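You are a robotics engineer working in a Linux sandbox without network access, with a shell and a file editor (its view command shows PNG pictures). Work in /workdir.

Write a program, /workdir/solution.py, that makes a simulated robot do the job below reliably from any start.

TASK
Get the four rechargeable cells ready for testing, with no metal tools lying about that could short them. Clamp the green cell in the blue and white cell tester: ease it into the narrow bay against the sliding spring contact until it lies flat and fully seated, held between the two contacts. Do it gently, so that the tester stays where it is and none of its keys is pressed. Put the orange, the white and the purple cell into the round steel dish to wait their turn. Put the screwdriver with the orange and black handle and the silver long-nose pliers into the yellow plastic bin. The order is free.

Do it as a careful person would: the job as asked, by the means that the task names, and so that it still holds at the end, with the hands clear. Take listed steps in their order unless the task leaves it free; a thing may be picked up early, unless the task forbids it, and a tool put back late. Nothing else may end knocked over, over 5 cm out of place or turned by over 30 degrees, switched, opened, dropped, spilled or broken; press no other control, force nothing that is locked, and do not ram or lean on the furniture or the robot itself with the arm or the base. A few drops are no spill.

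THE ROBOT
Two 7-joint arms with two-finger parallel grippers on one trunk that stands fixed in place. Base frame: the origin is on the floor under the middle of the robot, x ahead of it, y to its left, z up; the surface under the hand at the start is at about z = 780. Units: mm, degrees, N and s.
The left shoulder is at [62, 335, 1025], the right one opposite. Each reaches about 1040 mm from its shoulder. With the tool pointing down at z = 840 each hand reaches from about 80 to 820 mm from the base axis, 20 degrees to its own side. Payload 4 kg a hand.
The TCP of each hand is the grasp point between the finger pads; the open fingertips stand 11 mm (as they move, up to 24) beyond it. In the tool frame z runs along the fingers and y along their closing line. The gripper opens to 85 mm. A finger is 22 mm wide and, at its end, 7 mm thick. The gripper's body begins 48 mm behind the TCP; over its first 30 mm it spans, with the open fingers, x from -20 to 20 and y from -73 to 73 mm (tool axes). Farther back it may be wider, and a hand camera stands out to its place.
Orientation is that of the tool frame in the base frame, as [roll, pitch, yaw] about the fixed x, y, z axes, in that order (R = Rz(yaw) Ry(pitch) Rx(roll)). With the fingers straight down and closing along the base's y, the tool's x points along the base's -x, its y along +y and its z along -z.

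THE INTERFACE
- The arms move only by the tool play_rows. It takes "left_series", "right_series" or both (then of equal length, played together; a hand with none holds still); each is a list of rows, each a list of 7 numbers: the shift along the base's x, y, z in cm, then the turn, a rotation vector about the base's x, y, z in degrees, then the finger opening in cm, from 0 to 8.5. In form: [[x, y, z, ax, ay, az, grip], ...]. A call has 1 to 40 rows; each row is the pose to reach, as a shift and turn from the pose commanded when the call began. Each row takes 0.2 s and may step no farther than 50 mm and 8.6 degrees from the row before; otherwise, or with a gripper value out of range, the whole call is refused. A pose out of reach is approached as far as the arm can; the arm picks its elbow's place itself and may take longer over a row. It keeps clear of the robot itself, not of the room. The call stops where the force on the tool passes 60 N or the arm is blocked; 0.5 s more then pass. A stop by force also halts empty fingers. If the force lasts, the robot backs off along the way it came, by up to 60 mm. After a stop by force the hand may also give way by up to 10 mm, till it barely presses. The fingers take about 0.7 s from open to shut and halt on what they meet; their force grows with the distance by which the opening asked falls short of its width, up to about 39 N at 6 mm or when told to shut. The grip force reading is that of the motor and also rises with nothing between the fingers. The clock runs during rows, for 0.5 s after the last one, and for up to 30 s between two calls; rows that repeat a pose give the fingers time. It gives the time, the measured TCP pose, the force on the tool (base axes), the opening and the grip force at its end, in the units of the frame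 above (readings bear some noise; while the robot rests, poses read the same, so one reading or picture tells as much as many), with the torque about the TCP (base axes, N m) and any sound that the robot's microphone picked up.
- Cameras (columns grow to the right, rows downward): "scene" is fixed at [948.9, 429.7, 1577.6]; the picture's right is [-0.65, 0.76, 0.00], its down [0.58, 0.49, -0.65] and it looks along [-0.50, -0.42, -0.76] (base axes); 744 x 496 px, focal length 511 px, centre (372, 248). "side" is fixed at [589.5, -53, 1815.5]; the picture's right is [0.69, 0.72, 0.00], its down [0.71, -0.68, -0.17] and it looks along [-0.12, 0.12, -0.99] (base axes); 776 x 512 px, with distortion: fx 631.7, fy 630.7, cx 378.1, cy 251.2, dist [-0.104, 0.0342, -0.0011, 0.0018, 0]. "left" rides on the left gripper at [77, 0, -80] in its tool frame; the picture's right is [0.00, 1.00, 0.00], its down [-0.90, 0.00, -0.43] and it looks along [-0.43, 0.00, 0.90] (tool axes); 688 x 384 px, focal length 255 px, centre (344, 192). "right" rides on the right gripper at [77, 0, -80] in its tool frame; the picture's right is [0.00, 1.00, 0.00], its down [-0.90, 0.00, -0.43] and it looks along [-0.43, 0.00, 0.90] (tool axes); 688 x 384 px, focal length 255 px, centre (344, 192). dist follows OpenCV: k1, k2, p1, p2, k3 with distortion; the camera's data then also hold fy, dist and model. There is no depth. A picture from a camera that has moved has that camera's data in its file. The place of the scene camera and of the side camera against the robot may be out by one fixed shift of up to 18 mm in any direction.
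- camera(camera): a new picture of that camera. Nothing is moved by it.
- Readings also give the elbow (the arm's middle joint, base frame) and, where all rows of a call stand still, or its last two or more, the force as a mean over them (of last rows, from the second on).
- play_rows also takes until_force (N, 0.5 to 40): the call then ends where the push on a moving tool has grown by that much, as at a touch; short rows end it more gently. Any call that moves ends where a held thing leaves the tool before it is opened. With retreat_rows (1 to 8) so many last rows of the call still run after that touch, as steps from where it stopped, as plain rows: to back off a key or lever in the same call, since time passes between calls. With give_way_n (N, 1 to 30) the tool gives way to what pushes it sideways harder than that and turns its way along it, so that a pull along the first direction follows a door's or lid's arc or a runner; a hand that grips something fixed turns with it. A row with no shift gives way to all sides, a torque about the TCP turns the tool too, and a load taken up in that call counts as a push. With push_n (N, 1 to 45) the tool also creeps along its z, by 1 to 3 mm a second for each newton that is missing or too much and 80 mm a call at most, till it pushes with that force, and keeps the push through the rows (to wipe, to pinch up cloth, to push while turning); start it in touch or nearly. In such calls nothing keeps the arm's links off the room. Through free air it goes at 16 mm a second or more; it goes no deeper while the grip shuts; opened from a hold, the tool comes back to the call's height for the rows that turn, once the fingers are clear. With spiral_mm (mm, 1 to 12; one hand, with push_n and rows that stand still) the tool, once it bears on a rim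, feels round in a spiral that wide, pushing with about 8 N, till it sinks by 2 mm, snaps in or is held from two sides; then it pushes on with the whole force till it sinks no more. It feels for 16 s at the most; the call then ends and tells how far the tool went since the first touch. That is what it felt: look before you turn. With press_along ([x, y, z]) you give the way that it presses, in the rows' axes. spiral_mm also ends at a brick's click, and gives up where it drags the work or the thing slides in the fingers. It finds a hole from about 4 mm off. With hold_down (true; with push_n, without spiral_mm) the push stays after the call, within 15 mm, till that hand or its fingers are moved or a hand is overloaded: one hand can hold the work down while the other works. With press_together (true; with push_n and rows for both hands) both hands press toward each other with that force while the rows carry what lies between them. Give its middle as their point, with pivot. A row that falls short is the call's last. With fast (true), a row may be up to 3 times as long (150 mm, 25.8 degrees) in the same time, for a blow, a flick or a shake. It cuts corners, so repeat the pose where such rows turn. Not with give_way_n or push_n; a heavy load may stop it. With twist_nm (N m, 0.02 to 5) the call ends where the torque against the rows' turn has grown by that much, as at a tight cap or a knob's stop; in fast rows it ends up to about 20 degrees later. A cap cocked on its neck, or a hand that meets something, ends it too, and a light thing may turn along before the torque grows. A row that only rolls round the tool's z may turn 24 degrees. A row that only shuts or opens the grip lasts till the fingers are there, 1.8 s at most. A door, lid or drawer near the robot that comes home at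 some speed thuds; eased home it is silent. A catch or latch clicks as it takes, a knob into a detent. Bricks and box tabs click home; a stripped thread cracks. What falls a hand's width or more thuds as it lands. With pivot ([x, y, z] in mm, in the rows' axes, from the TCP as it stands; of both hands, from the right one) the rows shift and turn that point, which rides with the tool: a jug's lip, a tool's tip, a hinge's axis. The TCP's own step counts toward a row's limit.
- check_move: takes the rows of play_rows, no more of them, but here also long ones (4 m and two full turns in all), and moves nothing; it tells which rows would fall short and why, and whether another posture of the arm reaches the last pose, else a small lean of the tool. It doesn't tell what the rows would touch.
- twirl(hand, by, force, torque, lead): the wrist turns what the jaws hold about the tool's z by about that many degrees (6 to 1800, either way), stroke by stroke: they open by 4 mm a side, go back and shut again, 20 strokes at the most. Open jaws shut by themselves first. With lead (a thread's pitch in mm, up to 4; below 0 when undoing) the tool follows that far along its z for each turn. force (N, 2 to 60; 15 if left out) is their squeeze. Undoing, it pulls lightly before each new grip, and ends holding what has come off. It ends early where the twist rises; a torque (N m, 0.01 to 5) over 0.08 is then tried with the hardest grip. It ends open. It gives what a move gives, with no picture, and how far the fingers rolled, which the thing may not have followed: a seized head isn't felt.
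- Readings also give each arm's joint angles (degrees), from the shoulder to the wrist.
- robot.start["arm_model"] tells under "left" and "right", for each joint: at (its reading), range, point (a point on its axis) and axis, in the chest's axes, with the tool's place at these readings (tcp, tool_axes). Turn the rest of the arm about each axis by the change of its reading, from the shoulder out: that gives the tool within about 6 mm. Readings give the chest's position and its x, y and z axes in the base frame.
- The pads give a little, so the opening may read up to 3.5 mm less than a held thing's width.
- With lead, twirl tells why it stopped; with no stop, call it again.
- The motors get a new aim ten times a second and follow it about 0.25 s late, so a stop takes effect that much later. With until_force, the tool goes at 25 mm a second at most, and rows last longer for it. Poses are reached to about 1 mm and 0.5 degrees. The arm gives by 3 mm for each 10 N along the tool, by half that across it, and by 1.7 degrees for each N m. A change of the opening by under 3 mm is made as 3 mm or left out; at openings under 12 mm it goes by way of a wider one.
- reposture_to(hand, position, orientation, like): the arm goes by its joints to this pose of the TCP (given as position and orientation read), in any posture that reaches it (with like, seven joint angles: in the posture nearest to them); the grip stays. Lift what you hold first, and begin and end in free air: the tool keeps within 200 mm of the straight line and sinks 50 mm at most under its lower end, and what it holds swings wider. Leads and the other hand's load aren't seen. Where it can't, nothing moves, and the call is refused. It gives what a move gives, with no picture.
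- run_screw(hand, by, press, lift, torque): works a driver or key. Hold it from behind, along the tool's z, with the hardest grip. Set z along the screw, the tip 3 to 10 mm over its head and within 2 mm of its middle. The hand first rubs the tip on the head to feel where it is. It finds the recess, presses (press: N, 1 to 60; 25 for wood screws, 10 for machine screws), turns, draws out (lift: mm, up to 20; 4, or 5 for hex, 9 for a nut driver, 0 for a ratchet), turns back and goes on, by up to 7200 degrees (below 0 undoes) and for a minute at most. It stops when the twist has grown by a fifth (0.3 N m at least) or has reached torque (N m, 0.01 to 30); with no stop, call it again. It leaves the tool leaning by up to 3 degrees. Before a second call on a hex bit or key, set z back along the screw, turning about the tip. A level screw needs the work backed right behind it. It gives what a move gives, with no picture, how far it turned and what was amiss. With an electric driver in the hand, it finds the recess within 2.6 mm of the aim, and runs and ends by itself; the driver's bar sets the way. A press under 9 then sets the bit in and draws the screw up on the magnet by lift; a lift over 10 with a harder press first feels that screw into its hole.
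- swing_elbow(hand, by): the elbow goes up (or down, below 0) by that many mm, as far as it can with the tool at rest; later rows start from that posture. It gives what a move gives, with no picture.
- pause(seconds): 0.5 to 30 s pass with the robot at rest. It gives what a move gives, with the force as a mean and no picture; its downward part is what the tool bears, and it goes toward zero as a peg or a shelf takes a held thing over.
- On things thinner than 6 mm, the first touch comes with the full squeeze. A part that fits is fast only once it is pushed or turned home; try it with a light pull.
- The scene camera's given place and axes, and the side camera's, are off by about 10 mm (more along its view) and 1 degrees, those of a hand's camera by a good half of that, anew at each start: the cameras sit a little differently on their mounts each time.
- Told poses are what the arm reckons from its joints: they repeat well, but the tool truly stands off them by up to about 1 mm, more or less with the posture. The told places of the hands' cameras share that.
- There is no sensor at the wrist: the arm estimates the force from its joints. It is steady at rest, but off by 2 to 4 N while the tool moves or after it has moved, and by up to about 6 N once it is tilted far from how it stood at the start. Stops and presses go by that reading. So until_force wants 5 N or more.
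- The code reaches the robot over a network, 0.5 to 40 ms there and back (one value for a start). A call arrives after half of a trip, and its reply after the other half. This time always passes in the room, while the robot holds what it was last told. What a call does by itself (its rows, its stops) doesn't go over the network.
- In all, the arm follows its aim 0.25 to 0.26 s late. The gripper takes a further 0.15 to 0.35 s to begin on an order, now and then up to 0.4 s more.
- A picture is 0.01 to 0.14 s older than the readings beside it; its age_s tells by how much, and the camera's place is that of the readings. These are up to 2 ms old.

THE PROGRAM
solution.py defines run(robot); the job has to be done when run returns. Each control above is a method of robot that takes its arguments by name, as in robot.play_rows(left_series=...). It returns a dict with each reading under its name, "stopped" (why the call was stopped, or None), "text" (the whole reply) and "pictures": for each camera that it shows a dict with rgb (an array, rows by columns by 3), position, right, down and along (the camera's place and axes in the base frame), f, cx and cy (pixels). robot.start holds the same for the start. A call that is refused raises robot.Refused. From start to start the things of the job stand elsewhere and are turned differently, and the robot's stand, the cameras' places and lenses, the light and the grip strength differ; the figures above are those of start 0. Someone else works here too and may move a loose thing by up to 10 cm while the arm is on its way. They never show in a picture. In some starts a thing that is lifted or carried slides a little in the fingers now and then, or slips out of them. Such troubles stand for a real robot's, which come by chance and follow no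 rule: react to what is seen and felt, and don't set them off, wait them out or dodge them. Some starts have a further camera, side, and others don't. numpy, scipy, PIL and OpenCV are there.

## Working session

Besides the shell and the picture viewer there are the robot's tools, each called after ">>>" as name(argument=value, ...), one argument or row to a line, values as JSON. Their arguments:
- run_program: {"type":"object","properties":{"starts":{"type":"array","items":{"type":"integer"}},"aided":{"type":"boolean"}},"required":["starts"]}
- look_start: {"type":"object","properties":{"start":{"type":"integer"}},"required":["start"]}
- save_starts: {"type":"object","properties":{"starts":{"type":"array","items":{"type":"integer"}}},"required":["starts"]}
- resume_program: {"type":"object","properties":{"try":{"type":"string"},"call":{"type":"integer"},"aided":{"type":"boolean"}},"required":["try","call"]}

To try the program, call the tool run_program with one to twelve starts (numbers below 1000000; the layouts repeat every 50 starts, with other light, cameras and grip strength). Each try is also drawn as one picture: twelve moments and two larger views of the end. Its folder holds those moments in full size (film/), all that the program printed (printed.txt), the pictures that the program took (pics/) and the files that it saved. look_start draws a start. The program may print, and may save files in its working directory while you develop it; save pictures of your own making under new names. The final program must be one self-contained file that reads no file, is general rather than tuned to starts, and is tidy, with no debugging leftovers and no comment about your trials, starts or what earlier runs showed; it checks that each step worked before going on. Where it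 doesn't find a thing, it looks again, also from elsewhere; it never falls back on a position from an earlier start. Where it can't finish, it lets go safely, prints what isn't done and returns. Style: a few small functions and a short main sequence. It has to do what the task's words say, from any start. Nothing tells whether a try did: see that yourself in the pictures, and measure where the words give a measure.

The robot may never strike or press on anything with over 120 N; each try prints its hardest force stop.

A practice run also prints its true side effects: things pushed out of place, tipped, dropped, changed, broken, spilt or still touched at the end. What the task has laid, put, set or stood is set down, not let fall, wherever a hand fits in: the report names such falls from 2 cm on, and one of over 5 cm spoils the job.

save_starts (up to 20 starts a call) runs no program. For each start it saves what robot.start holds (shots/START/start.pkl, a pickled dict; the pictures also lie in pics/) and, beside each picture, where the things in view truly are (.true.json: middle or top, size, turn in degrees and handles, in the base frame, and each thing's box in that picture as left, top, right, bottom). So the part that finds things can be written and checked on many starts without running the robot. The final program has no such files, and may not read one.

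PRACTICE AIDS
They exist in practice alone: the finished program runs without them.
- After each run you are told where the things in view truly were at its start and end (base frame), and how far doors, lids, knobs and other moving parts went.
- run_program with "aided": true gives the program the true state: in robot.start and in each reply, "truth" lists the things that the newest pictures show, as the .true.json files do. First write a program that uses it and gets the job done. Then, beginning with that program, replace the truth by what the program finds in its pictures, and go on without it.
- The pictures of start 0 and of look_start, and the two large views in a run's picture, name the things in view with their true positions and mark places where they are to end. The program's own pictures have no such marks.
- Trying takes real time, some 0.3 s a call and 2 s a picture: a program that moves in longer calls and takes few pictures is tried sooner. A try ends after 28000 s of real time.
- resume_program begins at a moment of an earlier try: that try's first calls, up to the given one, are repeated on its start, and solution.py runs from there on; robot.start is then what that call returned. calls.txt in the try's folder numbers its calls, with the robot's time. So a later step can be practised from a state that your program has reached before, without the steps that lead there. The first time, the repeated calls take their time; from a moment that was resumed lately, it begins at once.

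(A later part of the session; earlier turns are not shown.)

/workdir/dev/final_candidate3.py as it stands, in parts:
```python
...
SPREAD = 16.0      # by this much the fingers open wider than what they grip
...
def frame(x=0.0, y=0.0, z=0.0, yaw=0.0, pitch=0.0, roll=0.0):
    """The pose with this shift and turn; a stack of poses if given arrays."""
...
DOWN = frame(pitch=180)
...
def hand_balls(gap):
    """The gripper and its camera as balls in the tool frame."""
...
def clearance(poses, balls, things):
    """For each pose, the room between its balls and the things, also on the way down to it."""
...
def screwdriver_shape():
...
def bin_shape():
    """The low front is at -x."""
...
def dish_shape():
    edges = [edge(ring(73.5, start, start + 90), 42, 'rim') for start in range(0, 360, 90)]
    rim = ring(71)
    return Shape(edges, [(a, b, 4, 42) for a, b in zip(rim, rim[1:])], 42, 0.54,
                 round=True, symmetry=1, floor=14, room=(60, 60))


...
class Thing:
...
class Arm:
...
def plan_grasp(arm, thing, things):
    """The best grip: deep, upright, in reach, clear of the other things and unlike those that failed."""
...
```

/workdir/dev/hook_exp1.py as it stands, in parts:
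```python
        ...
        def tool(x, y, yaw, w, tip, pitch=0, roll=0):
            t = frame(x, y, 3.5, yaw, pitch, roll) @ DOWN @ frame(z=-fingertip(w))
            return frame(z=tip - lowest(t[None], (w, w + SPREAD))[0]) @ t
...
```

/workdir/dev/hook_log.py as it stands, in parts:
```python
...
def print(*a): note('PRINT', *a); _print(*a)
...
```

>>> run_program(
  starts=[349,347,303,312,317,321],
)

```text
start 349: the program ran to its end; ended at 562 s after 233 calls; force stops 0; side effects: none; picture: runs/057_start349/film.png
truly, at the start (base frame, mm): green rechargeable cell middle [339.0, -31.0, 787.0], turned -42.0 degrees; cell tester bay top [464.0, -207.0, 798.0], turned -78.0 degrees; orange rechargeable cell middle [369.0, -145.0, 787.0], turned -26.0 degrees; steel parts dish middle [627.0, 143.0, 801.0], turned -178.0 degrees; white rechargeable cell middle [650.0, -150.0, 787.0], turned -90.0 degrees; purple rechargeable cell middle [459.0, -117.0, 787.0], turned 97.0 degrees; cross screwdriver middle [521.0, -49.0, 795.0], turned 174.0 degrees; hardware bin middle [385.0, 115.0, 842.0], turned -90.0 degrees; long-nose pliers middle [747.0, -44.0, 783.0], turned -78.0 degrees; tester off button middle [458.0, -229.0, 800.0], slid to -0.0 (shut 0.0, open 2.0); inlet wire middle [364.0, -343.0, 817.0]; tester zero button middle [470.0, -226.0, 800.0], slid to -0.0 (shut 0.0, open 2.0); tester hold button middle [482.0, -225.0, 800.0], slid to -0.0 (shut 0.0, open 2.0); tester test button middle [495.0, -223.0, 800.0], slid to -0.0 (shut 0.0, open 2.0); earth wire middle [375.0, -333.0, 806.0]; tester on button middle [509.0, -221.0, 800.0], slid to -0.0 (shut 0.0, open 2.0)
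truly, at the end (base frame, mm): green rechargeable cell middle [466.0, -206.0, 805.0], turned -79.0 degrees; cell tester bay top [466.0, -206.0, 798.0], turned -79.0 degrees; orange rechargeable cell middle [648.0, 168.0, 801.0], turned 172.0 degrees; steel parts dish middle [627.0, 143.0, 801.0], turned -178.0 degrees; white rechargeable cell middle [614.0, 118.0, 801.0], turned -47.0 degrees; purple rechargeable cell middle [612.0, 175.0, 801.0], turned -27.0 degrees; cross screwdriver middle [388.0, 138.0, 804.0], turned 22.0 degrees; hardware bin middle [385.0, 115.0, 842.0], turned -90.0 degrees; long-nose pliers middle [359.0, 107.0, 787.0], turned -131.0 degrees; black link wire middle [320.0, -556.0, 846.0]; red link wire middle [328.0, -560.0, 849.0]; red link wire middle [331.0, -549.0, 846.0]; black link wire middle [334.0, -561.0, 839.0]; yellow control board middle [273.0, -550.0, 815.0], turned -90.0 degrees; sensor wire middle [397.0, -482.0, 835.0]; fan wire middle [366.0, -580.0, 839.0]
truly, parts that move: tester off button slides from 0 (shut) to 2 (open) mm: -0 at the start, -0 to -0 on the way, -0 at the end; tester zero button slides from 0 (shut) to 2 (open) mm: -0 at the start, -0 to -0 on the way, -0 at the end; tester hold button slides from 0 (shut) to 2 (open) mm: -0 at the start, -0 to -0 on the way, -0 at the end; tester test button slides from 0 (shut) to 2 (open) mm: -0 at the start, -0 to -0 on the way, -0 at the end; tester on button slides from 0 (shut) to 2 (open) mm: -0 at the start, -0 to -0 on the way, -0 at the end; pliers handle turns from 0 (shut) to 28 (open) degrees: -0 at the start, -0 to -0 on the way, 0 at the end; mains fan rotor turns from 0 (shut) to 360 (open) degrees: -0 at the start, -0 to -0 on the way, -0 at the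 end; tester spring contact slides from 0 (shut) to 4 (open) mm: -0 at the start, -0 to 0.5 on the way, 0.5 at the end
pliers: the fingers did not take it
pliers: the pliers moved

start 347: the program ran to its end; ended at 502 s after 217 calls; force stops 0; side effects: none; picture: runs/057_start347/film.png
truly, at the start (base frame, mm): green rechargeable cell middle [308.0, -2.0, 787.0], turned -12.0 degrees; cell tester bay top [414.0, -157.0, 798.0], turned -78.0 degrees; orange rechargeable cell middle [272.0, -76.0, 787.0], turned 54.0 degrees; steel parts dish middle [570.0, 160.0, 801.0], turned -90.0 degrees; white rechargeable cell middle [595.0, -114.0, 787.0], turned -170.0 degrees; purple rechargeable cell middle [370.0, -60.0, 787.0], turned -90.0 degrees; cross screwdriver middle [530.0, 50.0, 795.0], turned -4.0 degrees; hardware bin middle [335.0, 165.0, 842.0], turned -90.0 degrees; long-nose pliers middle [729.0, 154.0, 783.0], turned -4.0 degrees; tester zero button middle [420.0, -176.0, 800.0], slid to -0.0 (shut 0.0, open 2.0); tester hold button middle [432.0, -175.0, 800.0], slid to -0.0 (shut 0.0, open 2.0); tester off button middle [408.0, -179.0, 800.0], slid to -0.0 (shut 0.0, open 2.0); tester test button middle [445.0, -173.0, 800.0], slid to -0.0 (shut 0.0, open 2.0); tester on button middle [459.0, -171.0, 800.0], slid to -0.0 (shut 0.0, open 2.0); blue and white cell tester middle [455.0, -160.0, 795.0], turned -90.0 degrees; inlet wire middle [314.0, -293.0, 817.0]
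truly, at the end (base frame, mm): green rechargeable cell middle [415.0, -156.0, 805.0], turned -78.0 degrees; cell tester bay top [415.0, -157.0, 798.0], turned -78.0 degrees; orange rechargeable cell middle [557.0, 196.0, 801.0], turned 136.0 degrees; steel parts dish middle [570.0, 160.0, 801.0], turned -90.0 degrees; white rechargeable cell middle [549.0, 133.0, 801.0], turned -64.0 degrees; purple rechargeable cell middle [602.0, 173.0, 801.0], turned -44.0 degrees; cross screwdriver middle [329.0, 203.0, 800.0], turned 19.0 degrees; hardware bin middle [335.0, 165.0, 842.0], turned -90.0 degrees; long-nose pliers middle [353.0, 171.0, 787.0], turned 67.0 degrees; red link wire middle [278.0, -510.0, 849.0]; black link wire middle [270.0, -506.0, 846.0]; red link wire middle [281.0, -499.0, 846.0]; black link wire middle [284.0, -511.0, 839.0]; fan wire middle [316.0, -530.0, 839.0]; sensor wire middle [347.0, -432.0, 835.0]; red meter wire middle [325.0, -536.0, 835.0]
truly, parts that move: tester zero button slides from 0 (shut) to 2 (open) mm: -0 at the start, -0 to -0 on the way, -0 at the end; tester hold button slides from 0 (shut) to 2 (open) mm: -0 at the start, -0 to -0 on the way, -0 at the end; tester off button slides from 0 (shut) to 2 (open) mm: -0 at the start, -0 to -0 on the way, -0 at the end; tester test button slides from 0 (shut) to 2 (open) mm: -0 at the start, -0 to -0 on the way, -0 at the end; tester on button slides from 0 (shut) to 2 (open) mm: -0 at the start, -0 to -0 on the way, -0 at the end; pliers handle turns from 0 (shut) to 28 (open) degrees: -0 at the start, -0 to -0 on the way, -0 at the end; alcohol spray trigger turns from 0 (shut) to 20 (open) degrees: -0 at the start, -0 to -0 on the way, -0 at the end; tester spring contact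 slides from 0 (shut) to 4 (open) mm: -0 at the start, -0 to 1.2 on the way, 0.5 at the end

start 303: the program ran to its end; ended at 1001 s after 400 calls; force stops 2, the hardest at 78 N; side effects: none; picture: runs/057_start303/film.png
truly, at the start (base frame, mm): green rechargeable cell middle [322.0, -60.0, 787.0], turned 115.0 degrees; cell tester bay top [464.0, -207.0, 798.0], turned -78.0 degrees; orange rechargeable cell middle [287.0, -126.0, 787.0], turned 176.0 degrees; steel parts dish middle [582.0, 98.0, 801.0], turned 163.0 degrees; white rechargeable cell middle [668.0, -159.0, 787.0], turned 98.0 degrees; purple rechargeable cell middle [420.0, -110.0, 787.0], turned -90.0 degrees; cross screwdriver middle [535.0, -44.0, 795.0], turned -174.0 degrees; hardware bin middle [334.0, 123.0, 842.0], turned -91.0 degrees; long-nose pliers middle [760.0, 40.0, 783.0], turned 0.0 degrees; inlet wire middle [364.0, -343.0, 817.0]; mains fan rotor middle [323.0, -303.0, 800.0], turned to -0.0 degrees (shut 0.0, open 360.0); earth wire middle [375.0, -333.0, 806.0]; black mains panel middle [317.0, -307.0, 799.0], turned -90.0 degrees; tester off button middle [458.0, -229.0, 800.0], slid to -0.0 (shut 0.0, open 2.0); shielding bag with spare parts middle [406.0, -230.0, 786.0], turned -90.0 degrees; tester zero button middle [470.0, -226.0, 800.0], slid to -0.0 (shut 0.0, open 2.0)
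truly, at the end (base frame, mm): green rechargeable cell middle [465.0, -208.0, 805.0], turned 102.0 degrees; cell tester bay top [464.0, -207.0, 798.0], turned -78.0 degrees; orange rechargeable cell middle [609.0, 101.0, 801.0], turned -33.0 degrees; steel parts dish middle [582.0, 98.0, 801.0], turned 163.0 degrees; white rechargeable cell middle [592.0, 134.0, 801.0], turned 127.0 degrees; purple rechargeable cell middle [567.0, 68.0, 801.0], turned 127.0 degrees; cross screwdriver middle [482.0, 156.0, 788.0], turned 104.0 degrees; hardware bin middle [362.0, 101.0, 842.0], turned -80.0 degrees; long-nose pliers middle [371.0, 119.0, 787.0], turned 100.0 degrees; black link wire middle [320.0, -556.0, 846.0]; red link wire middle [328.0, -560.0, 849.0]; red link wire middle [331.0, -549.0, 846.0]; black link wire middle [334.0, -561.0, 839.0]; yellow control board middle [273.0, -550.0, 815.0], turned -90.0 degrees; sensor wire middle [397.0, -482.0, 835.0]; fan wire middle [366.0, -580.0, 839.0]
truly, parts that move: mains fan rotor turns from 0 (shut) to 360 (open) degrees: -0 at the start, -0 to -0 on the way, -0 at the end; tester off button slides from 0 (shut) to 2 (open) mm: -0 at the start, -0 to -0 on the way, -0 at the end; tester zero button slides from 0 (shut) to 2 (open) mm: -0 at the start, -0 to -0 on the way, -0 at the end; pliers handle turns from 0 (shut) to 28 (open) degrees: -0 at the start, -0 to -0 on the way, 0 at the end; tester hold button slides from 0 (shut) to 2 (open) mm: -0 at the start, -0 to -0 on the way, -0 at the end; tester test button slides from 0 (shut) to 2 (open) mm: -0 at the start, -0 to -0 on the way, -0 at the end; tester on button slides from 0 (shut) to 2 (open) mm: -0 at the start, -0 to -0 on the way, -0 at the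 end; tester spring contact slides from 0 (shut) to 4 (open) mm: -0 at the start, -0 to 0.6 on the way, 0.5 at the end
screwdriver: the move was cut short
screwdriver: it has slipped from the fingers
screwdriver: lost sight of the screwdriver
screwdriver: the fingers met something
screwdriver: the fingers met something
screwdriver: the bin moved
screwdriver: lost sight of the screwdriver
screwdriver: it does not look right from near by
screwdriver: lost sight of the screwdriver
screwdriver: the fingers met something
screwdriver: lost sight of the screwdriver
Not done: the screwdriver could not be seen to lie in the bin.

start 312: the program ran to its end; ended at 569 s after 233 calls; force stops 0; side effects: none; picture: runs/057_start312/film.png
truly, at the start (base frame, mm): green rechargeable cell middle [336.0, -25.0, 787.0], turned -58.0 degrees; cell tester bay top [464.0, -157.0, 798.0], turned -78.0 degrees; orange rechargeable cell middle [349.0, -79.0, 787.0], turned 127.0 degrees; steel parts dish middle [600.0, 116.0, 801.0], turned -1.0 degrees; white rechargeable cell middle [666.0, -94.0, 787.0], turned 95.0 degrees; purple rechargeable cell middle [413.0, -55.0, 787.0], turned -80.0 degrees; cross screwdriver middle [588.0, -31.0, 795.0], turned -8.0 degrees; hardware bin middle [355.0, 137.0, 842.0], turned 71.0 degrees; long-nose pliers middle [755.0, 187.0, 783.0], turned -177.0 degrees; inlet wire middle [364.0, -293.0, 817.0]; mains fan rotor middle [323.0, -253.0, 800.0], turned to -0.0 degrees (shut 0.0, open 360.0); earth wire middle [375.0, -283.0, 806.0]; brown live wire middle [362.0, -296.0, 806.0]; black mains panel middle [317.0, -257.0, 799.0], turned -90.0 degrees; shielding bag with spare parts middle [406.0, -180.0,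 786.0], turned -90.0 degrees; black barrel plug middle [412.0, -225.0, 785.0], turned -92.0 degrees
truly, at the end (base frame, mm): green rechargeable cell middle [465.0, -157.0, 805.0], turned -78.0 degrees; cell tester bay top [464.0, -157.0, 798.0], turned -78.0 degrees; orange rechargeable cell middle [569.0, 110.0, 801.0], turned -96.0 degrees; steel parts dish middle [600.0, 116.0, 801.0], turned -1.0 degrees; white rechargeable cell middle [595.0, 84.0, 801.0], turned 144.0 degrees; purple rechargeable cell middle [611.0, 143.0, 801.0], turned 144.0 degrees; cross screwdriver middle [363.0, 147.0, 803.0], turned 132.0 degrees; hardware bin middle [355.0, 137.0, 842.0], turned 71.0 degrees; long-nose pliers middle [374.0, 122.0, 787.0], turned -140.0 degrees; red link wire middle [328.0, -510.0, 849.0]; black link wire middle [320.0, -506.0, 846.0]; red link wire middle [331.0, -499.0, 846.0]; black link wire middle [334.0, -511.0, 839.0]; yellow control board middle [273.0, -500.0, 815.0], turned -90.0 degrees; fan wire middle [366.0, -530.0, 839.0]; sensor wire middle [397.0, -432.0, 835.0]
truly, parts that move: mains fan rotor turns from 0 (shut) to 360 (open) degrees: -0 at the start, -0 to -0 on the way, -0 at the end; pliers handle turns from 0 (shut) to 28 (open) degrees: -0 at the start, -0 to -0 on the way, 0 at the end; tester hold button slides from 0 (shut) to 2 (open) mm: -0 at the start, -0 to -0 on the way, -0 at the end; tester off button slides from 0 (shut) to 2 (open) mm: -0 at the start, -0 to -0 on the way, -0 at the end; tester zero button slides from 0 (shut) to 2 (open) mm: -0 at the start, -0 to -0 on the way, -0 at the end; tester on button slides from 0 (shut) to 2 (open) mm: -0 at the start, -0 to -0 on the way, -0 at the end; tester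 test button slides from 0 (shut) to 2 (open) mm: -0 at the start, -0 to -0 on the way, -0 at the end; tester spring contact slides from 0 (shut) to 4 (open) mm: -0 at the start, -0 to 1.2 on the way, 0.5 at the end
pliers: it has slipped from the fingers

start 317: the program ran to its end; ended at 549 s after 229 calls; force stops 0; side effects: none; picture: runs/057_start317/film.png
truly, at the start (base frame, mm): green rechargeable cell middle [365.0, 59.0, 787.0], turned 65.0 degrees; cell tester bay top [464.0, -107.0, 798.0], turned -78.0 degrees; orange rechargeable cell middle [336.0, -37.0, 787.0], turned 141.0 degrees; steel parts dish middle [620.0, 210.0, 801.0], turned -90.0 degrees; white rechargeable cell middle [630.0, -40.0, 787.0], turned -21.0 degrees; purple rechargeable cell middle [420.0, -10.0, 787.0], turned -90.0 degrees; cross screwdriver middle [530.0, 38.0, 795.0], turned 2.0 degrees; hardware bin middle [385.0, 215.0, 842.0], turned -90.0 degrees; long-nose pliers middle [760.0, 140.0, 783.0], turned 0.0 degrees; inlet wire middle [364.0, -243.0, 817.0]; tester off button middle [458.0, -129.0, 800.0], slid to -0.0 (shut 0.0, open 2.0); tester zero button middle [470.0, -126.0, 800.0], slid to -0.0 (shut 0.0, open 2.0); tester hold button middle [482.0, -125.0, 800.0], slid to -0.0 (shut 0.0, open 2.0); earth wire middle [375.0, -233.0, 806.0]; tester test button middle [495.0, -123.0, 800.0], slid to -0.0 (shut 0.0, open 2.0); tester on button middle [509.0, -121.0, 800.0], slid to -0.0 (shut 0.0, open 2.0)
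truly, at the end (base frame, mm): green rechargeable cell middle [464.0, -107.0, 805.0], turned 102.0 degrees; cell tester bay top [463.0, -107.0, 798.0], turned -78.0 degrees; orange rechargeable cell middle [645.0, 191.0, 801.0], turned -126.0 degrees; steel parts dish middle [620.0, 210.0, 801.0], turned -90.0 degrees; white rechargeable cell middle [646.0, 225.0, 801.0], turned 94.0 degrees; purple rechargeable cell middle [594.0, 185.0, 801.0], turned -86.0 degrees; cross screwdriver middle [382.0, 242.0, 800.0], turned 24.0 degrees; hardware bin middle [385.0, 215.0, 842.0], turned -90.0 degrees; long-nose pliers middle [399.0, 233.0, 787.0], turned 87.0 degrees; red link wire middle [328.0, -460.0, 849.0]; black link wire middle [320.0, -456.0, 846.0]; red link wire middle [331.0, -449.0, 846.0]; black link wire middle [334.0, -461.0, 839.0]; fan wire middle [366.0, -480.0, 839.0]; yellow control board middle [273.0, -450.0, 815.0], turned -90.0 degrees; red meter wire middle [375.0, -486.0, 835.0]
truly, parts that move: tester off button slides from 0 (shut) to 2 (open) mm: -0 at the start, -0 to -0 on the way, -0 at the end; tester zero button slides from 0 (shut) to 2 (open) mm: -0 at the start, -0 to -0 on the way, -0 at the end; tester hold button slides from 0 (shut) to 2 (open) mm: -0 at the start, -0 to -0 on the way, -0 at the end; tester test button slides from 0 (shut) to 2 (open) mm: -0 at the start, -0 to -0 on the way, -0 at the end; tester on button slides from 0 (shut) to 2 (open) mm: -0 at the start, -0 to -0 on the way, -0 at the end; pliers handle turns from 0 (shut) to 28 (open) degrees: -0 at the start, -0 to 2.6 on the way, 2.6 at the end; alcohol spray trigger turns from 0 (shut) to 20 (open) degrees: -0 at the start, -0 to -0 on the way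, -0 at the end; mains fan rotor turns from 0 (shut) to 360 (open) degrees: -0 at the start, -0 to -0 on the way, -0 at the end

start 321: the program ran to its end; ended at 536 s after 219 calls; force stops 0; side effects: none; picture: runs/057_start321/film.png
truly, at the start (base frame, mm): green rechargeable cell middle [380.0, 60.0, 787.0], turned -90.0 degrees; cell tester bay top [514.0, -107.0, 798.0], turned -78.0 degrees; orange rechargeable cell middle [343.0, -12.0, 787.0], turned -27.0 degrees; steel parts dish middle [651.0, 213.0, 801.0], turned 99.0 degrees; white rechargeable cell middle [700.0, -50.0, 787.0], turned -90.0 degrees; purple rechargeable cell middle [470.0, -10.0, 787.0], turned -90.0 degrees; cross screwdriver middle [630.0, 60.0, 795.0], turned -10.0 degrees; hardware bin middle [411.0, 189.0, 842.0], turned 92.0 degrees; long-nose pliers middle [810.0, 140.0, 783.0], turned 0.0 degrees; inlet wire middle [414.0, -243.0, 817.0]; mains fan rotor middle [373.0, -203.0, 800.0], turned to -0.0 degrees (shut 0.0, open 360.0); earth wire middle [425.0, -233.0, 806.0]; black mains panel middle [367.0, -207.0, 799.0], turned -90.0 degrees; shielding bag with spare parts middle [456.0, -129.0, 786.0], turned -90.0 degrees; tester off button middle [508.0, -129.0, 800.0], slid to -0.0 (shut 0.0, open 2.0); black barrel plug middle [462.0, -175.0, 785.0], turned -92.0 degrees
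truly, at the end (base frame, mm): green rechargeable cell middle [515.0, -107.0, 805.0], turned -78.0 degrees; cell tester bay top [514.0, -107.0, 798.0], turned -78.0 degrees; orange rechargeable cell middle [674.0, 193.0, 801.0], turned 120.0 degrees; steel parts dish middle [651.0, 213.0, 801.0], turned 99.0 degrees; white rechargeable cell middle [676.0, 231.0, 801.0], turned -100.0 degrees; purple rechargeable cell middle [621.0, 203.0, 801.0], turned -99.0 degrees; cross screwdriver middle [411.0, 208.0, 806.0], turned 163.0 degrees; hardware bin middle [411.0, 189.0, 842.0], turned 92.0 degrees; long-nose pliers middle [432.0, 214.0, 787.0], turned 89.0 degrees; black link wire middle [370.0, -456.0, 846.0]; red link wire middle [378.0, -460.0, 849.0]; red link wire middle [381.0, -449.0, 846.0]; yellow control board middle [323.0, -450.0, 815.0], turned -90.0 degrees; black link wire middle [384.0, -461.0, 839.0]; fan wire middle [416.0, -480.0, 839.0]; red meter wire middle [425.0, -486.0, 835.0]
truly, parts that move: mains fan rotor turns from 0 (shut) to 360 (open) degrees: -0 at the start, -0 to -0 on the way, -0 at the end; tester off button slides from 0 (shut) to 2 (open) mm: -0 at the start, -0 to -0 on the way, -0 at the end; output fan rotor turns from 0 (shut) to 360 (open) degrees: -0 at the start, -0 to -0 on the way, -0 at the end; pliers handle turns from 0 (shut) to 28 (open) degrees: -0 at the start, -0 to -0 on the way, 0 at the end; tester on button slides from 0 (shut) to 2 (open) mm: -0 at the start, -0 to -0 on the way, -0 at the end; tester test button slides from 0 (shut) to 2 (open) mm: -0 at the start, -0 to -0 on the way, -0 at the end; tester hold button slides from 0 (shut) to 2 (open) mm: -0 at the start, -0 to -0 on the way, -0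 at the end; tester zero button slides from 0 (shut) to 2 (open) mm: -0 at the start, -0 to -0 on the way, -0 at the end
```

View /workdir/runs/057_start303/film.png

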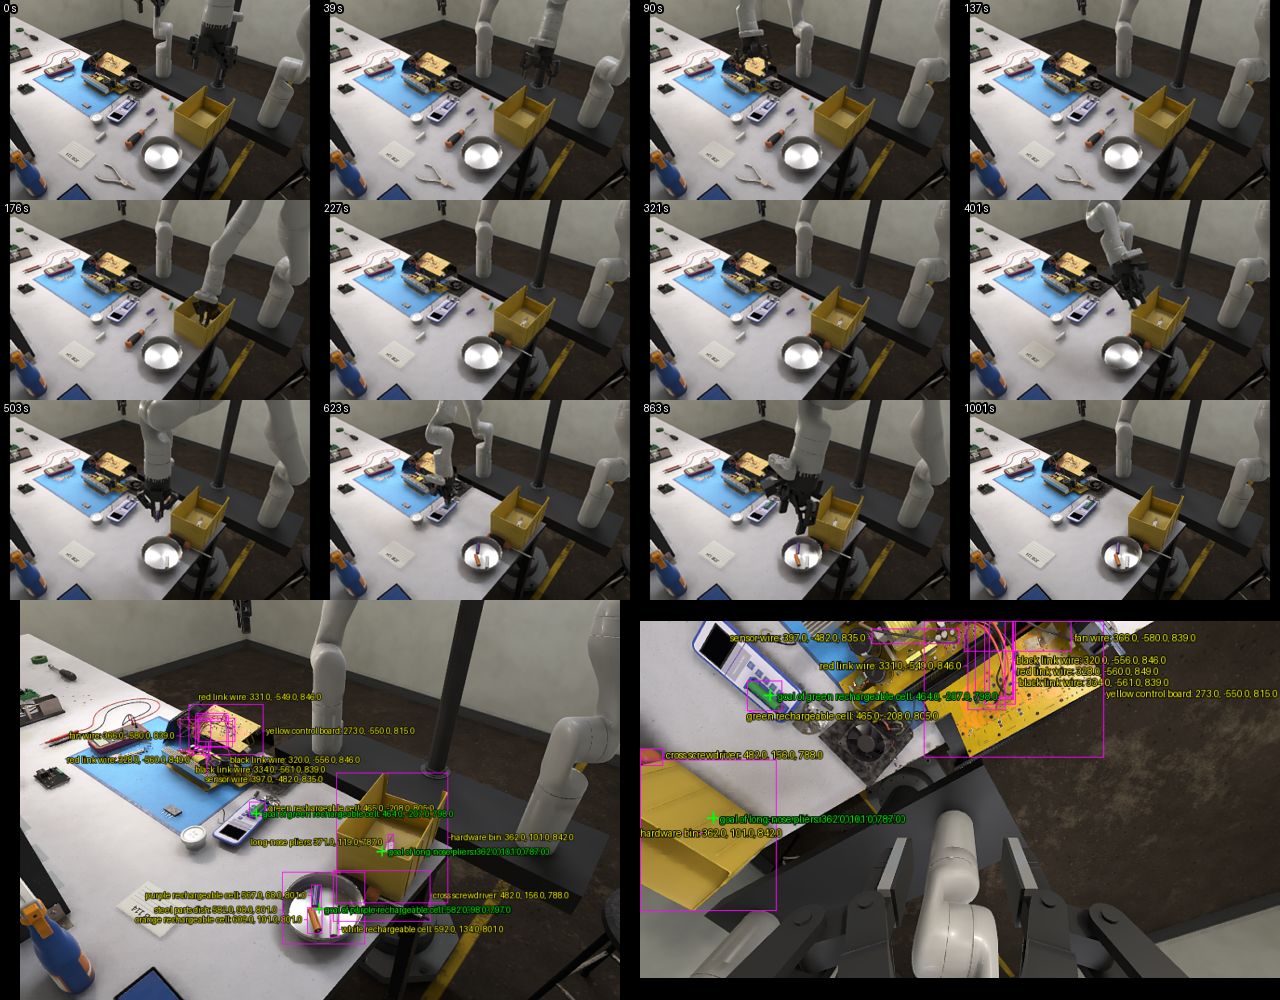

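```bash
cd /workdir; grep -v -E "(play_rows|camera|reposture_to)$" runs/057_start303/calls.txt | cut -c1-260; sed -n '66,135p' runs/057_start303/calls.txt | awk '{printf "%s:%s:%s ", $1,$2,substr($4,1,3)}'; echo; ls runs/057_start303/pics/*.png | sed 's/.*\///; s/.png//' | sed -n '24,52p' | tr '\n' ' '
```

```text
66:189.7:pla 67:189.8:cam 68:195.8:pla 69:195.9:cam 70:196.8:pla 71:198.9:pla 72:200.8:pla 73:202.2:pla 74:203.1:pla 75:204.2:pla 76:205.3:pla 77:205.4:cam 78:209.1:rep 79:216.0:rep 80:217.3:pla 81:219.3:pla 82:227.4:rep 83:231.3:rep 84:233.2:pla 85:233.2:cam 86:237.3:rep 87:242.9:rep 88:242.9:cam 89:246.7:rep 90:246.7:cam 91:251.0:rep 92:255.7:rep 93:256.6:pla 94:256.7:cam 95:257.4:pla 96:260.0:rep 97:261.0:pla 98:261.0:cam 99:266.0:pla 100:270.3:rep 101:273.8:rep 102:275.5:pla 103:275.5:cam 104:281.6:pla 105:281.6:cam 106:284.7:pla 107:285.8:pla 108:289.6:pla 109:299.5:rep 110:300.8:pla 111:300.8:cam 112:305.8:pla 113:305.8:cam 114:308.9:pla 115:310.6:pla 116:314.0:pla 117:321.1:rep 118:325.5:rep 119:326.8:pla 120:326.8:cam 121:338.0:rep 122:339.3:pla 123:339.4:cam 124:346.2:rep 125:350.9:rep 126:350.9:cam 127:355.0:rep 128:355.0:cam 129:359.2:rep 130:364.7:rep 131:364.7:cam 132:367.4:rep 133:367.4:cam 134:374.7:rep 135:377.8:rep 
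073_left 075_left 082_left 086_left 088_left 097_left 107_right 111_left 113_left 118_right 122_right 128_left 130_left 138_left 140_left 148_right 152_right 155_left 157_left 161_right 163_right 166_left 169_left 172_right 174_right 178_right 180_right 185_right 188_right 
```

```bash
cd /workdir; cat > solution.py <<'EOF'
import numpy as np
def run(robot):
    s = robot.start
    print(s['stopped']); print(s['text'][:420])
    for side in ('left', 'right'):
        print(side, s[side + '_position'], s[side + '_orientation'], s[side + '_finger_gap'], s[side + '_force'], s[side + '_joint angles'], s[side + '_elbow'])
EOF
```

```text
(no output)
```

>>> resume_program(
  try="057_start303",
  call=78,
)

```text
start 303: the program ran to its end; ended at 209 s after 0 calls; force stops 0; side effects: screwdriver was dropped, not set down; cross screwdriver was let fall 8 cm into its place; picture: runs/058_start303/film.png
truly, at the start (base frame, mm): green rechargeable cell middle [322.0, -60.0, 787.0], turned 115.0 degrees; cell tester bay top [464.0, -207.0, 798.0], turned -78.0 degrees; orange rechargeable cell middle [287.0, -126.0, 787.0], turned 176.0 degrees; steel parts dish middle [582.0, 98.0, 801.0], turned 163.0 degrees; white rechargeable cell middle [668.0, -159.0, 787.0], turned 98.0 degrees; purple rechargeable cell middle [420.0, -110.0, 787.0], turned -90.0 degrees; cross screwdriver middle [535.0, -44.0, 795.0], turned -174.0 degrees; hardware bin middle [334.0, 123.0, 842.0], turned -91.0 degrees; long-nose pliers middle [760.0, 40.0, 783.0], turned 0.0 degrees; inlet wire middle [364.0, -343.0, 817.0]; mains fan rotor middle [323.0, -303.0, 800.0], turned to -0.0 degrees (shut 0.0, open 360.0); earth wire middle [375.0, -333.0,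 806.0]; black mains panel middle [317.0, -307.0, 799.0], turned -90.0 degrees; tester off button middle [458.0, -229.0, 800.0], slid to -0.0 (shut 0.0, open 2.0); shielding bag with spare parts middle [406.0, -230.0, 786.0], turned -90.0 degrees; tester zero button middle [470.0, -226.0, 800.0], slid to -0.0 (shut 0.0, open 2.0)
truly, at the end (base frame, mm): green rechargeable cell middle [322.0, -60.0, 787.0], turned 115.0 degrees; cell tester bay top [464.0, -207.0, 798.0], turned -78.0 degrees; orange rechargeable cell middle [287.0, -126.0, 787.0], turned 176.0 degrees; steel parts dish middle [582.0, 98.0, 801.0], turned 163.0 degrees; white rechargeable cell middle [668.0, -159.0, 787.0], turned 98.0 degrees; purple rechargeable cell middle [420.0, -110.0, 787.0], turned -90.0 degrees; cross screwdriver middle [468.0, 152.0, 794.0], turned 88.0 degrees; hardware bin middle [334.0, 123.0, 842.0], turned -91.0 degrees; long-nose pliers middle [345.0, 141.0, 787.0], turned 87.0 degrees; blue and white cell tester middle [505.0, -210.0, 795.0], turned -90.0 degrees; tester on button middle [509.0, -221.0, 800.0], slid to -0.0 (shut 0.0, open 2.0); tester test button middle [495.0, -223.0, 800.0], slid to -0.0 (shut 0.0, open 2.0); tester hold button middle [482.0, -225.0, 800.0], slid to -0.0 (shut 0.0, open 2.0); pliers handle middle [352.0, 117.0, 788.0], turned to 0.0 degrees (shut 0.0, open 28.0); tester zero button middle [470.0, -226.0, 800.0], slid to -0.0 (shut 0.0, open 2.0); tester off button middle [458.0, -229.0, 800.0], slid to -0.0 (shut 0.0, open 2.0)
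truly, parts that move: mains fan rotor turns from 0 (shut) to 360 (open) degrees: -0 at the start, -0 to -0 on the way, -0 at the end; tester off button slides from 0 (shut) to 2 (open) mm: -0 at the start, -0 to -0 on the way, -0 at the end; tester zero button slides from 0 (shut) to 2 (open) mm: -0 at the start, -0 to -0 on the way, -0 at the end; pliers handle turns from 0 (shut) to 28 (open) degrees: -0 at the start, -0 to -0 on the way, 0 at the end; tester hold button slides from 0 (shut) to 2 (open) mm: -0 at the start, -0 to -0 on the way, -0 at the end; tester test button slides from 0 (shut) to 2 (open) mm: -0 at the start, -0 to -0 on the way, -0 at the end; tester on button slides from 0 (shut) to 2 (open) mm: -0 at the start, -0 to -0 on the way, -0 at the end; alcohol spray trigger turns from 0 (shut) to 20 (open) degrees: -0 at the start, -0 to -0 on the way, -0 at the end
stopped (left hand): the held thing left the tool; the commanded pose is now the measured one
time_s: 209.1
left_position: [545.4, -0.3, 1011.0]
left_orientation: [179.8, -0.1, -30.5]
left_force: [0.8, -0.4, -0.3]
left_moment: [0.24, 0.24, -0.04]
left_finger_gap: 0.0
left_grasp_force: 30.2
left_joint angles: [36.6, 40.3, 6.0, 54.2, -4.0, 85.5, -1.2]
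left_elbow: [282.0, 171.9, 1344.9]
right_position: [249.5, -450.1, 1149.8]
right_orientation: [-180.0, 0.1, -30.1]
right_force: [2.0, -0.1, 0.3]
right_moment: [-0
left [545.4, -0.3, 1011.0] [179.8, -0.1, -30.5] 0.0 [0.8, -0.4, -0.3] [36.6, 40.3, 6.0, 54.2, -4.0, 85.5, -1.2] [282.0, 171.9, 1344.9]
right [249.5, -450.1, 1149.8] [-180.0, 0.1, -30.1] 85.2 [2.0, -0.1, 0.3] [-39.9, -12.1, -5.2, 97.8, -1.1, 94.3, 4.6] [-11.1, -277.2, 1436.1]
```

>>> resume_program(
  try="057_start303",
  call=79,
)

```text
start 303: the program ran to its end; ended at 215 s after 0 calls; force stops 0; side effects: screwdriver is still touched; picture: runs/059_start303/film.png
truly, at the start (base frame, mm): green rechargeable cell middle [322.0, -60.0, 787.0], turned 115.0 degrees; cell tester bay top [464.0, -207.0, 798.0], turned -78.0 degrees; orange rechargeable cell middle [287.0, -126.0, 787.0], turned 176.0 degrees; steel parts dish middle [582.0, 98.0, 801.0], turned 163.0 degrees; white rechargeable cell middle [668.0, -159.0, 787.0], turned 98.0 degrees; purple rechargeable cell middle [420.0, -110.0, 787.0], turned -90.0 degrees; cross screwdriver middle [535.0, -44.0, 795.0], turned -174.0 degrees; hardware bin middle [334.0, 123.0, 842.0], turned -91.0 degrees; long-nose pliers middle [760.0, 40.0, 783.0], turned 0.0 degrees; inlet wire middle [364.0, -343.0, 817.0]; mains fan rotor middle [323.0, -303.0, 800.0], turned to -0.0 degrees (shut 0.0, open 360.0); earth wire middle [375.0, -333.0, 806.0]; black mains panel middle [317.0, -307.0, 799.0], turned -90.0 degrees; tester off button middle [458.0, -229.0, 800.0], slid to -0.0 (shut 0.0, open 2.0); shielding bag with spare parts middle [406.0, -230.0, 786.0], turned -90.0 degrees; tester zero button middle [470.0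, -226.0, 800.0], slid to -0.0 (shut 0.0, open 2.0)
truly, at the end (base frame, mm): green rechargeable cell middle [322.0, -60.0, 787.0], turned 115.0 degrees; cell tester bay top [464.0, -207.0, 798.0], turned -78.0 degrees; orange rechargeable cell middle [287.0, -126.0, 787.0], turned 176.0 degrees; steel parts dish middle [582.0, 98.0, 801.0], turned 163.0 degrees; white rechargeable cell middle [668.0, -159.0, 787.0], turned 98.0 degrees; purple rechargeable cell middle [420.0, -110.0, 787.0], turned -90.0 degrees; cross screwdriver middle [334.0, 144.0, 977.0], turned 20.0 degrees; hardware bin middle [334.0, 123.0, 842.0], turned -91.0 degrees; long-nose pliers middle [345.0, 141.0, 787.0], turned 87.0 degrees; pliers handle middle [353.0, 117.0, 788.0], turned to -0.0 degrees (shut 0.0, open 28.0); black link wire middle [320.0, -556.0, 846.0]; red link wire middle [328.0, -560.0, 849.0]; red link wire middle [331.0, -549.0, 846.0]; black link wire middle [334.0, -561.0, 839.0]; yellow control board middle [273.0, -550.0, 815.0], turned -90.0 degrees; sensor wire middle [397.0, -482.0, 835.0]
truly, parts that move: mains fan rotor turns from 0 (shut) to 360 (open) degrees: -0 at the start, -0 to -0 on the way, -0 at the end; tester off button slides from 0 (shut) to 2 (open) mm: -0 at the start, -0 to -0 on the way, -0 at the end; tester zero button slides from 0 (shut) to 2 (open) mm: -0 at the start, -0 to -0 on the way, -0 at the end; pliers handle turns from 0 (shut) to 28 (open) degrees: -0 at the start, -0 to -0 on the way, -0 at the end
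None
time_s: 215.2
left_position: [278.6, 124.0, 990.0]
left_orientation: [-180.0, -0.2, -160.8]
left_force: [1.1, -1.4, 0.4]
left_moment: [0.67, 0.18, -0.08]
left_finger_gap: 33.6
left_grasp_force: 42.6
left_joint angles: [16.8, 4.2, -27.6, 113.8, 2.0, 62.5, 115.4]
left_elbow: [88.0, 327.9, 1444.9]
right_position: [249.4, -450.1, 1149.9]
right_orientation: [-180.0, 0.1, -30.1]
right_force: [2.2, 0.5, 0.1]
right_moment: [
left [278.6, 124.0, 990.0] [-180.0, -0.2, -160.8] 33.6 [1.1, -1.4, 0.4] [16.8, 4.2, -27.6, 113.8, 2.0, 62.5, 115.4] [88.0, 327.9, 1444.9]
right [249.4, -450.1, 1149.9] [-180.0, 0.1, -30.1] 85.2 [2.2, 0.5, 0.1] [-39.9, -12.1, -5.2, 97.8, -1.1, 94.3, 4.6] [-12.1, -277.2, 1436.1]
```

```bash
cd /workdir; cp dev/final_candidate3.py solution.py; sed -n '/^def pliers_shape/,/^def tester_shape/p' src/b_things.py | grep -E "grips|Shape\(|room|bite" | cut -c1-150; sed -n '/^def hand_balls/,/^def [a-z_]*(.*):$/p' src/*.py | head -14; grep -E "^(SPREAD|ATTEMPTS|TOUCH|TRAVEL)" src/a_head.py; cat > dev/cramp.py <<'EOF'
import sys; sys.path.insert(0,'/workdir')
import numpy as np, solution as s
from solution import *
class R:
    start={f'{h}_{k}':v for h in('left','right') for k,v in (('position',[300,0,1100]),('orientation',[180,0,180]),('finger_gap',85),('joint angles',[0]*7))}
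arms=Arm(R,'left'),Arm(R,'right')
tub,dish=Thing('bin',bin_shape()),Thing('dish',dish_shape())
tub.pose=frame(334,123,780,-1); dish.pose=frame(582,98,780)
def best(th):
    out=[]
    for arm in arms:
        g=plan_grasp(arm,th,[tub,dish]); t=(th.pose@g.tool)[None]
        out.append((g.merit,float(clearance(t,hand_balls(g.width+SPREAD),[tub,dish])[0]),arm.side,g))
    return max(out,key=lambda o:o[0])
if __name__=='__main__':
    sd=Thing('screwdriver',screwdriver_shape(),home=tub); sd.pose=frame(466,94,780,88)
    base=list(sd.shape.grips)
    for grips in (base,[(45,0,0,25)],[(75,0,0,5)],[(100,0,0,5)],[(135,0,0,5)]):
        sd.shape.grips[:]=grips; m,room,side,g=best(sd)
        print(grips,round(m,1),'room',round(room,1),side,np.round(g.tool[:3,3]),np.round(Rotation.from_matrix((g.tool@DOWN)[:3,:3]).as_euler('xyz',degrees=True)))
EOF
python3 dev/cramp.py
```

```text
    grips = [(x, y * side, -side * (slope + opening / 2), 7) for (x, y), slope in handle for side in (1, -1)]
    return Shape(edges, walls, 3.5, 0.6, beads([((*a, 3.5), (*b, 3.5), r) for a, b, r, _ in walls]),
                 grips=[(-3, 0, 0, 17)] + grips, bite=4.2)
    return Shape(edges, walls, 125, 0.75, floor=3.5, room=(112, 70))
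    return Shape(edges, [(a, b, 4, 42) for a, b in zip(rim, rim[1:])], 42, 0.54,
                 round=True, symmetry=1, floor=14, room=(60, 60))
def hand_balls(gap):
    """The gripper and its camera as balls in the tool frame."""
    y, z = gap / 2, fingertip(gap)
    crank = np.arccos((y - 5.5) / 57.5) - 0.99
    link = [(y + 8, z - 42), (y + 25.5, z - 51), (30.6 + 31.7 * np.cos(crank), 31.7 * np.sin(crank) - 84), (30, -84)]
    rods = [((x, y + 3.5, z - 3.5), (x, y + 3.5, z - 12), 3.5) for x in (-7.5, 0, 7.5)]
    rods += [((x, y + 6.5, z - 13), (x, y + 8, z - 42), 6.5) for x in (-5, 5)]
    rods += [((x, y + 8, z - 44), (x, 13, -78), 7) for x in (-13, 13)]
    rods += [((x, *a), (x, *b), 6.8) for a, b in zip(link, link[1:]) for x in (-7, 7)]
    rods += [((0, 15, -85), (0, 15, -110), 24), ((0, 0, -140), (0, 0, -300), 40),
             ((82, 5, -100), (40, 5, -135), 18), ((-44, 5, -98), (-44, 5, -120), 15),
             ((60, 0, -165), (60, 25, -165), 24)]
    half = beads(rods)
    return np.vstack([half, half * [1, -1, 1, 1]])
TRAVEL = 990.0     # at this height the hand and its load clear everything on the bench
TOUCH = 9.0        # force in N that ends a guarded move
SPREAD = 16.0      # by this much the fingers open wider than what they grip
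ATTEMPTS = 8
[(0, 0, 0, 32), (10, 0, 0, 32)] -40.4 room -10.0 right [-10.   2.  27.] [  7.  40. 180.]
[(45, 0, 0, 25)] -44.0 room -12.1 left [45. -4. 29.] [15.  0. -0.]
[(75, 0, 0, 5)] -22.3 room -2.1 left [86. -8. 28.] [-25. -40. 180.]
[(100, 0, 0, 5)] -17.5 room -0.0 left [111.  -8.  28.] [-25. -40. 180.]
[(135, 0, 0, 5)] 0.5 room 10.4 left [135.  -2.  29.] [ -7.  -0. 180.]
```

```bash
cd /workdir; ls; ls dev src; md5sum solution.py; wc -l src/*.py; cat dev/build.sh
```

```text
dev
pics
runs
shots
solution.py
src
src_v1
start0
view
dev:
ba.py
build.sh
c1.py
c2.py
c3.py
c4.py
c5.py
c6.py
c7.py
c8.py
cramp.py
d1.py
d2.py
d3.py
ds.py
final_candidate.py
final_candidate2.py
final_candidate3.py
gdist.py
gsens.py
gshow.py
gslide.py
gstat.py
gtruth.py
hook_exp1.py
hook_exp2.py
hook_exp3.py
hook_exp4.py
hook_exp5.py
hook_exp6.py
hook_log.py
hook_truth.py
lib0.py
logs.py
mk_press.py
mk_rel.py
mk_seat.py
mont.py
mounts.pkl
p1.pkl
p1.py
p2.py
p3.pkl
p3.py
p4.py
p5.py
p5_0.pkl
p5_1.pkl
p6.py
plans.py
q1.py
q2.py
rech.py
rep.py
replay.py
s1.py
seg.sh
stn.py
summ.py
t1.py
t2.py
t3.py
t4.py
t5.py
tmove.py
tr.py
view_249.png
view_seat49.png
vis.py

src:
a_head.py
b_things.py
c_see.py
d_arm.py
e_plan.py
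f_job.py
9cb85f8627ee0649155bf53f72ea2fde  solution.py
  118 src/a_head.py
  137 src/b_things.py
  266 src/c_see.py
  139 src/d_arm.py
   80 src/e_plan.py
  280 src/f_job.py
 1020 total
#!/bin/bash
cd /workdir
cat src/a_head.py src/b_things.py src/c_see.py src/d_arm.py src/e_plan.py src/f_job.py > solution.py
for h in "$@"; do cat dev/$h.py >> solution.py; done
python3 -c "import ast;ast.parse(open('solution.py').read())"; wc -l solution.py
```

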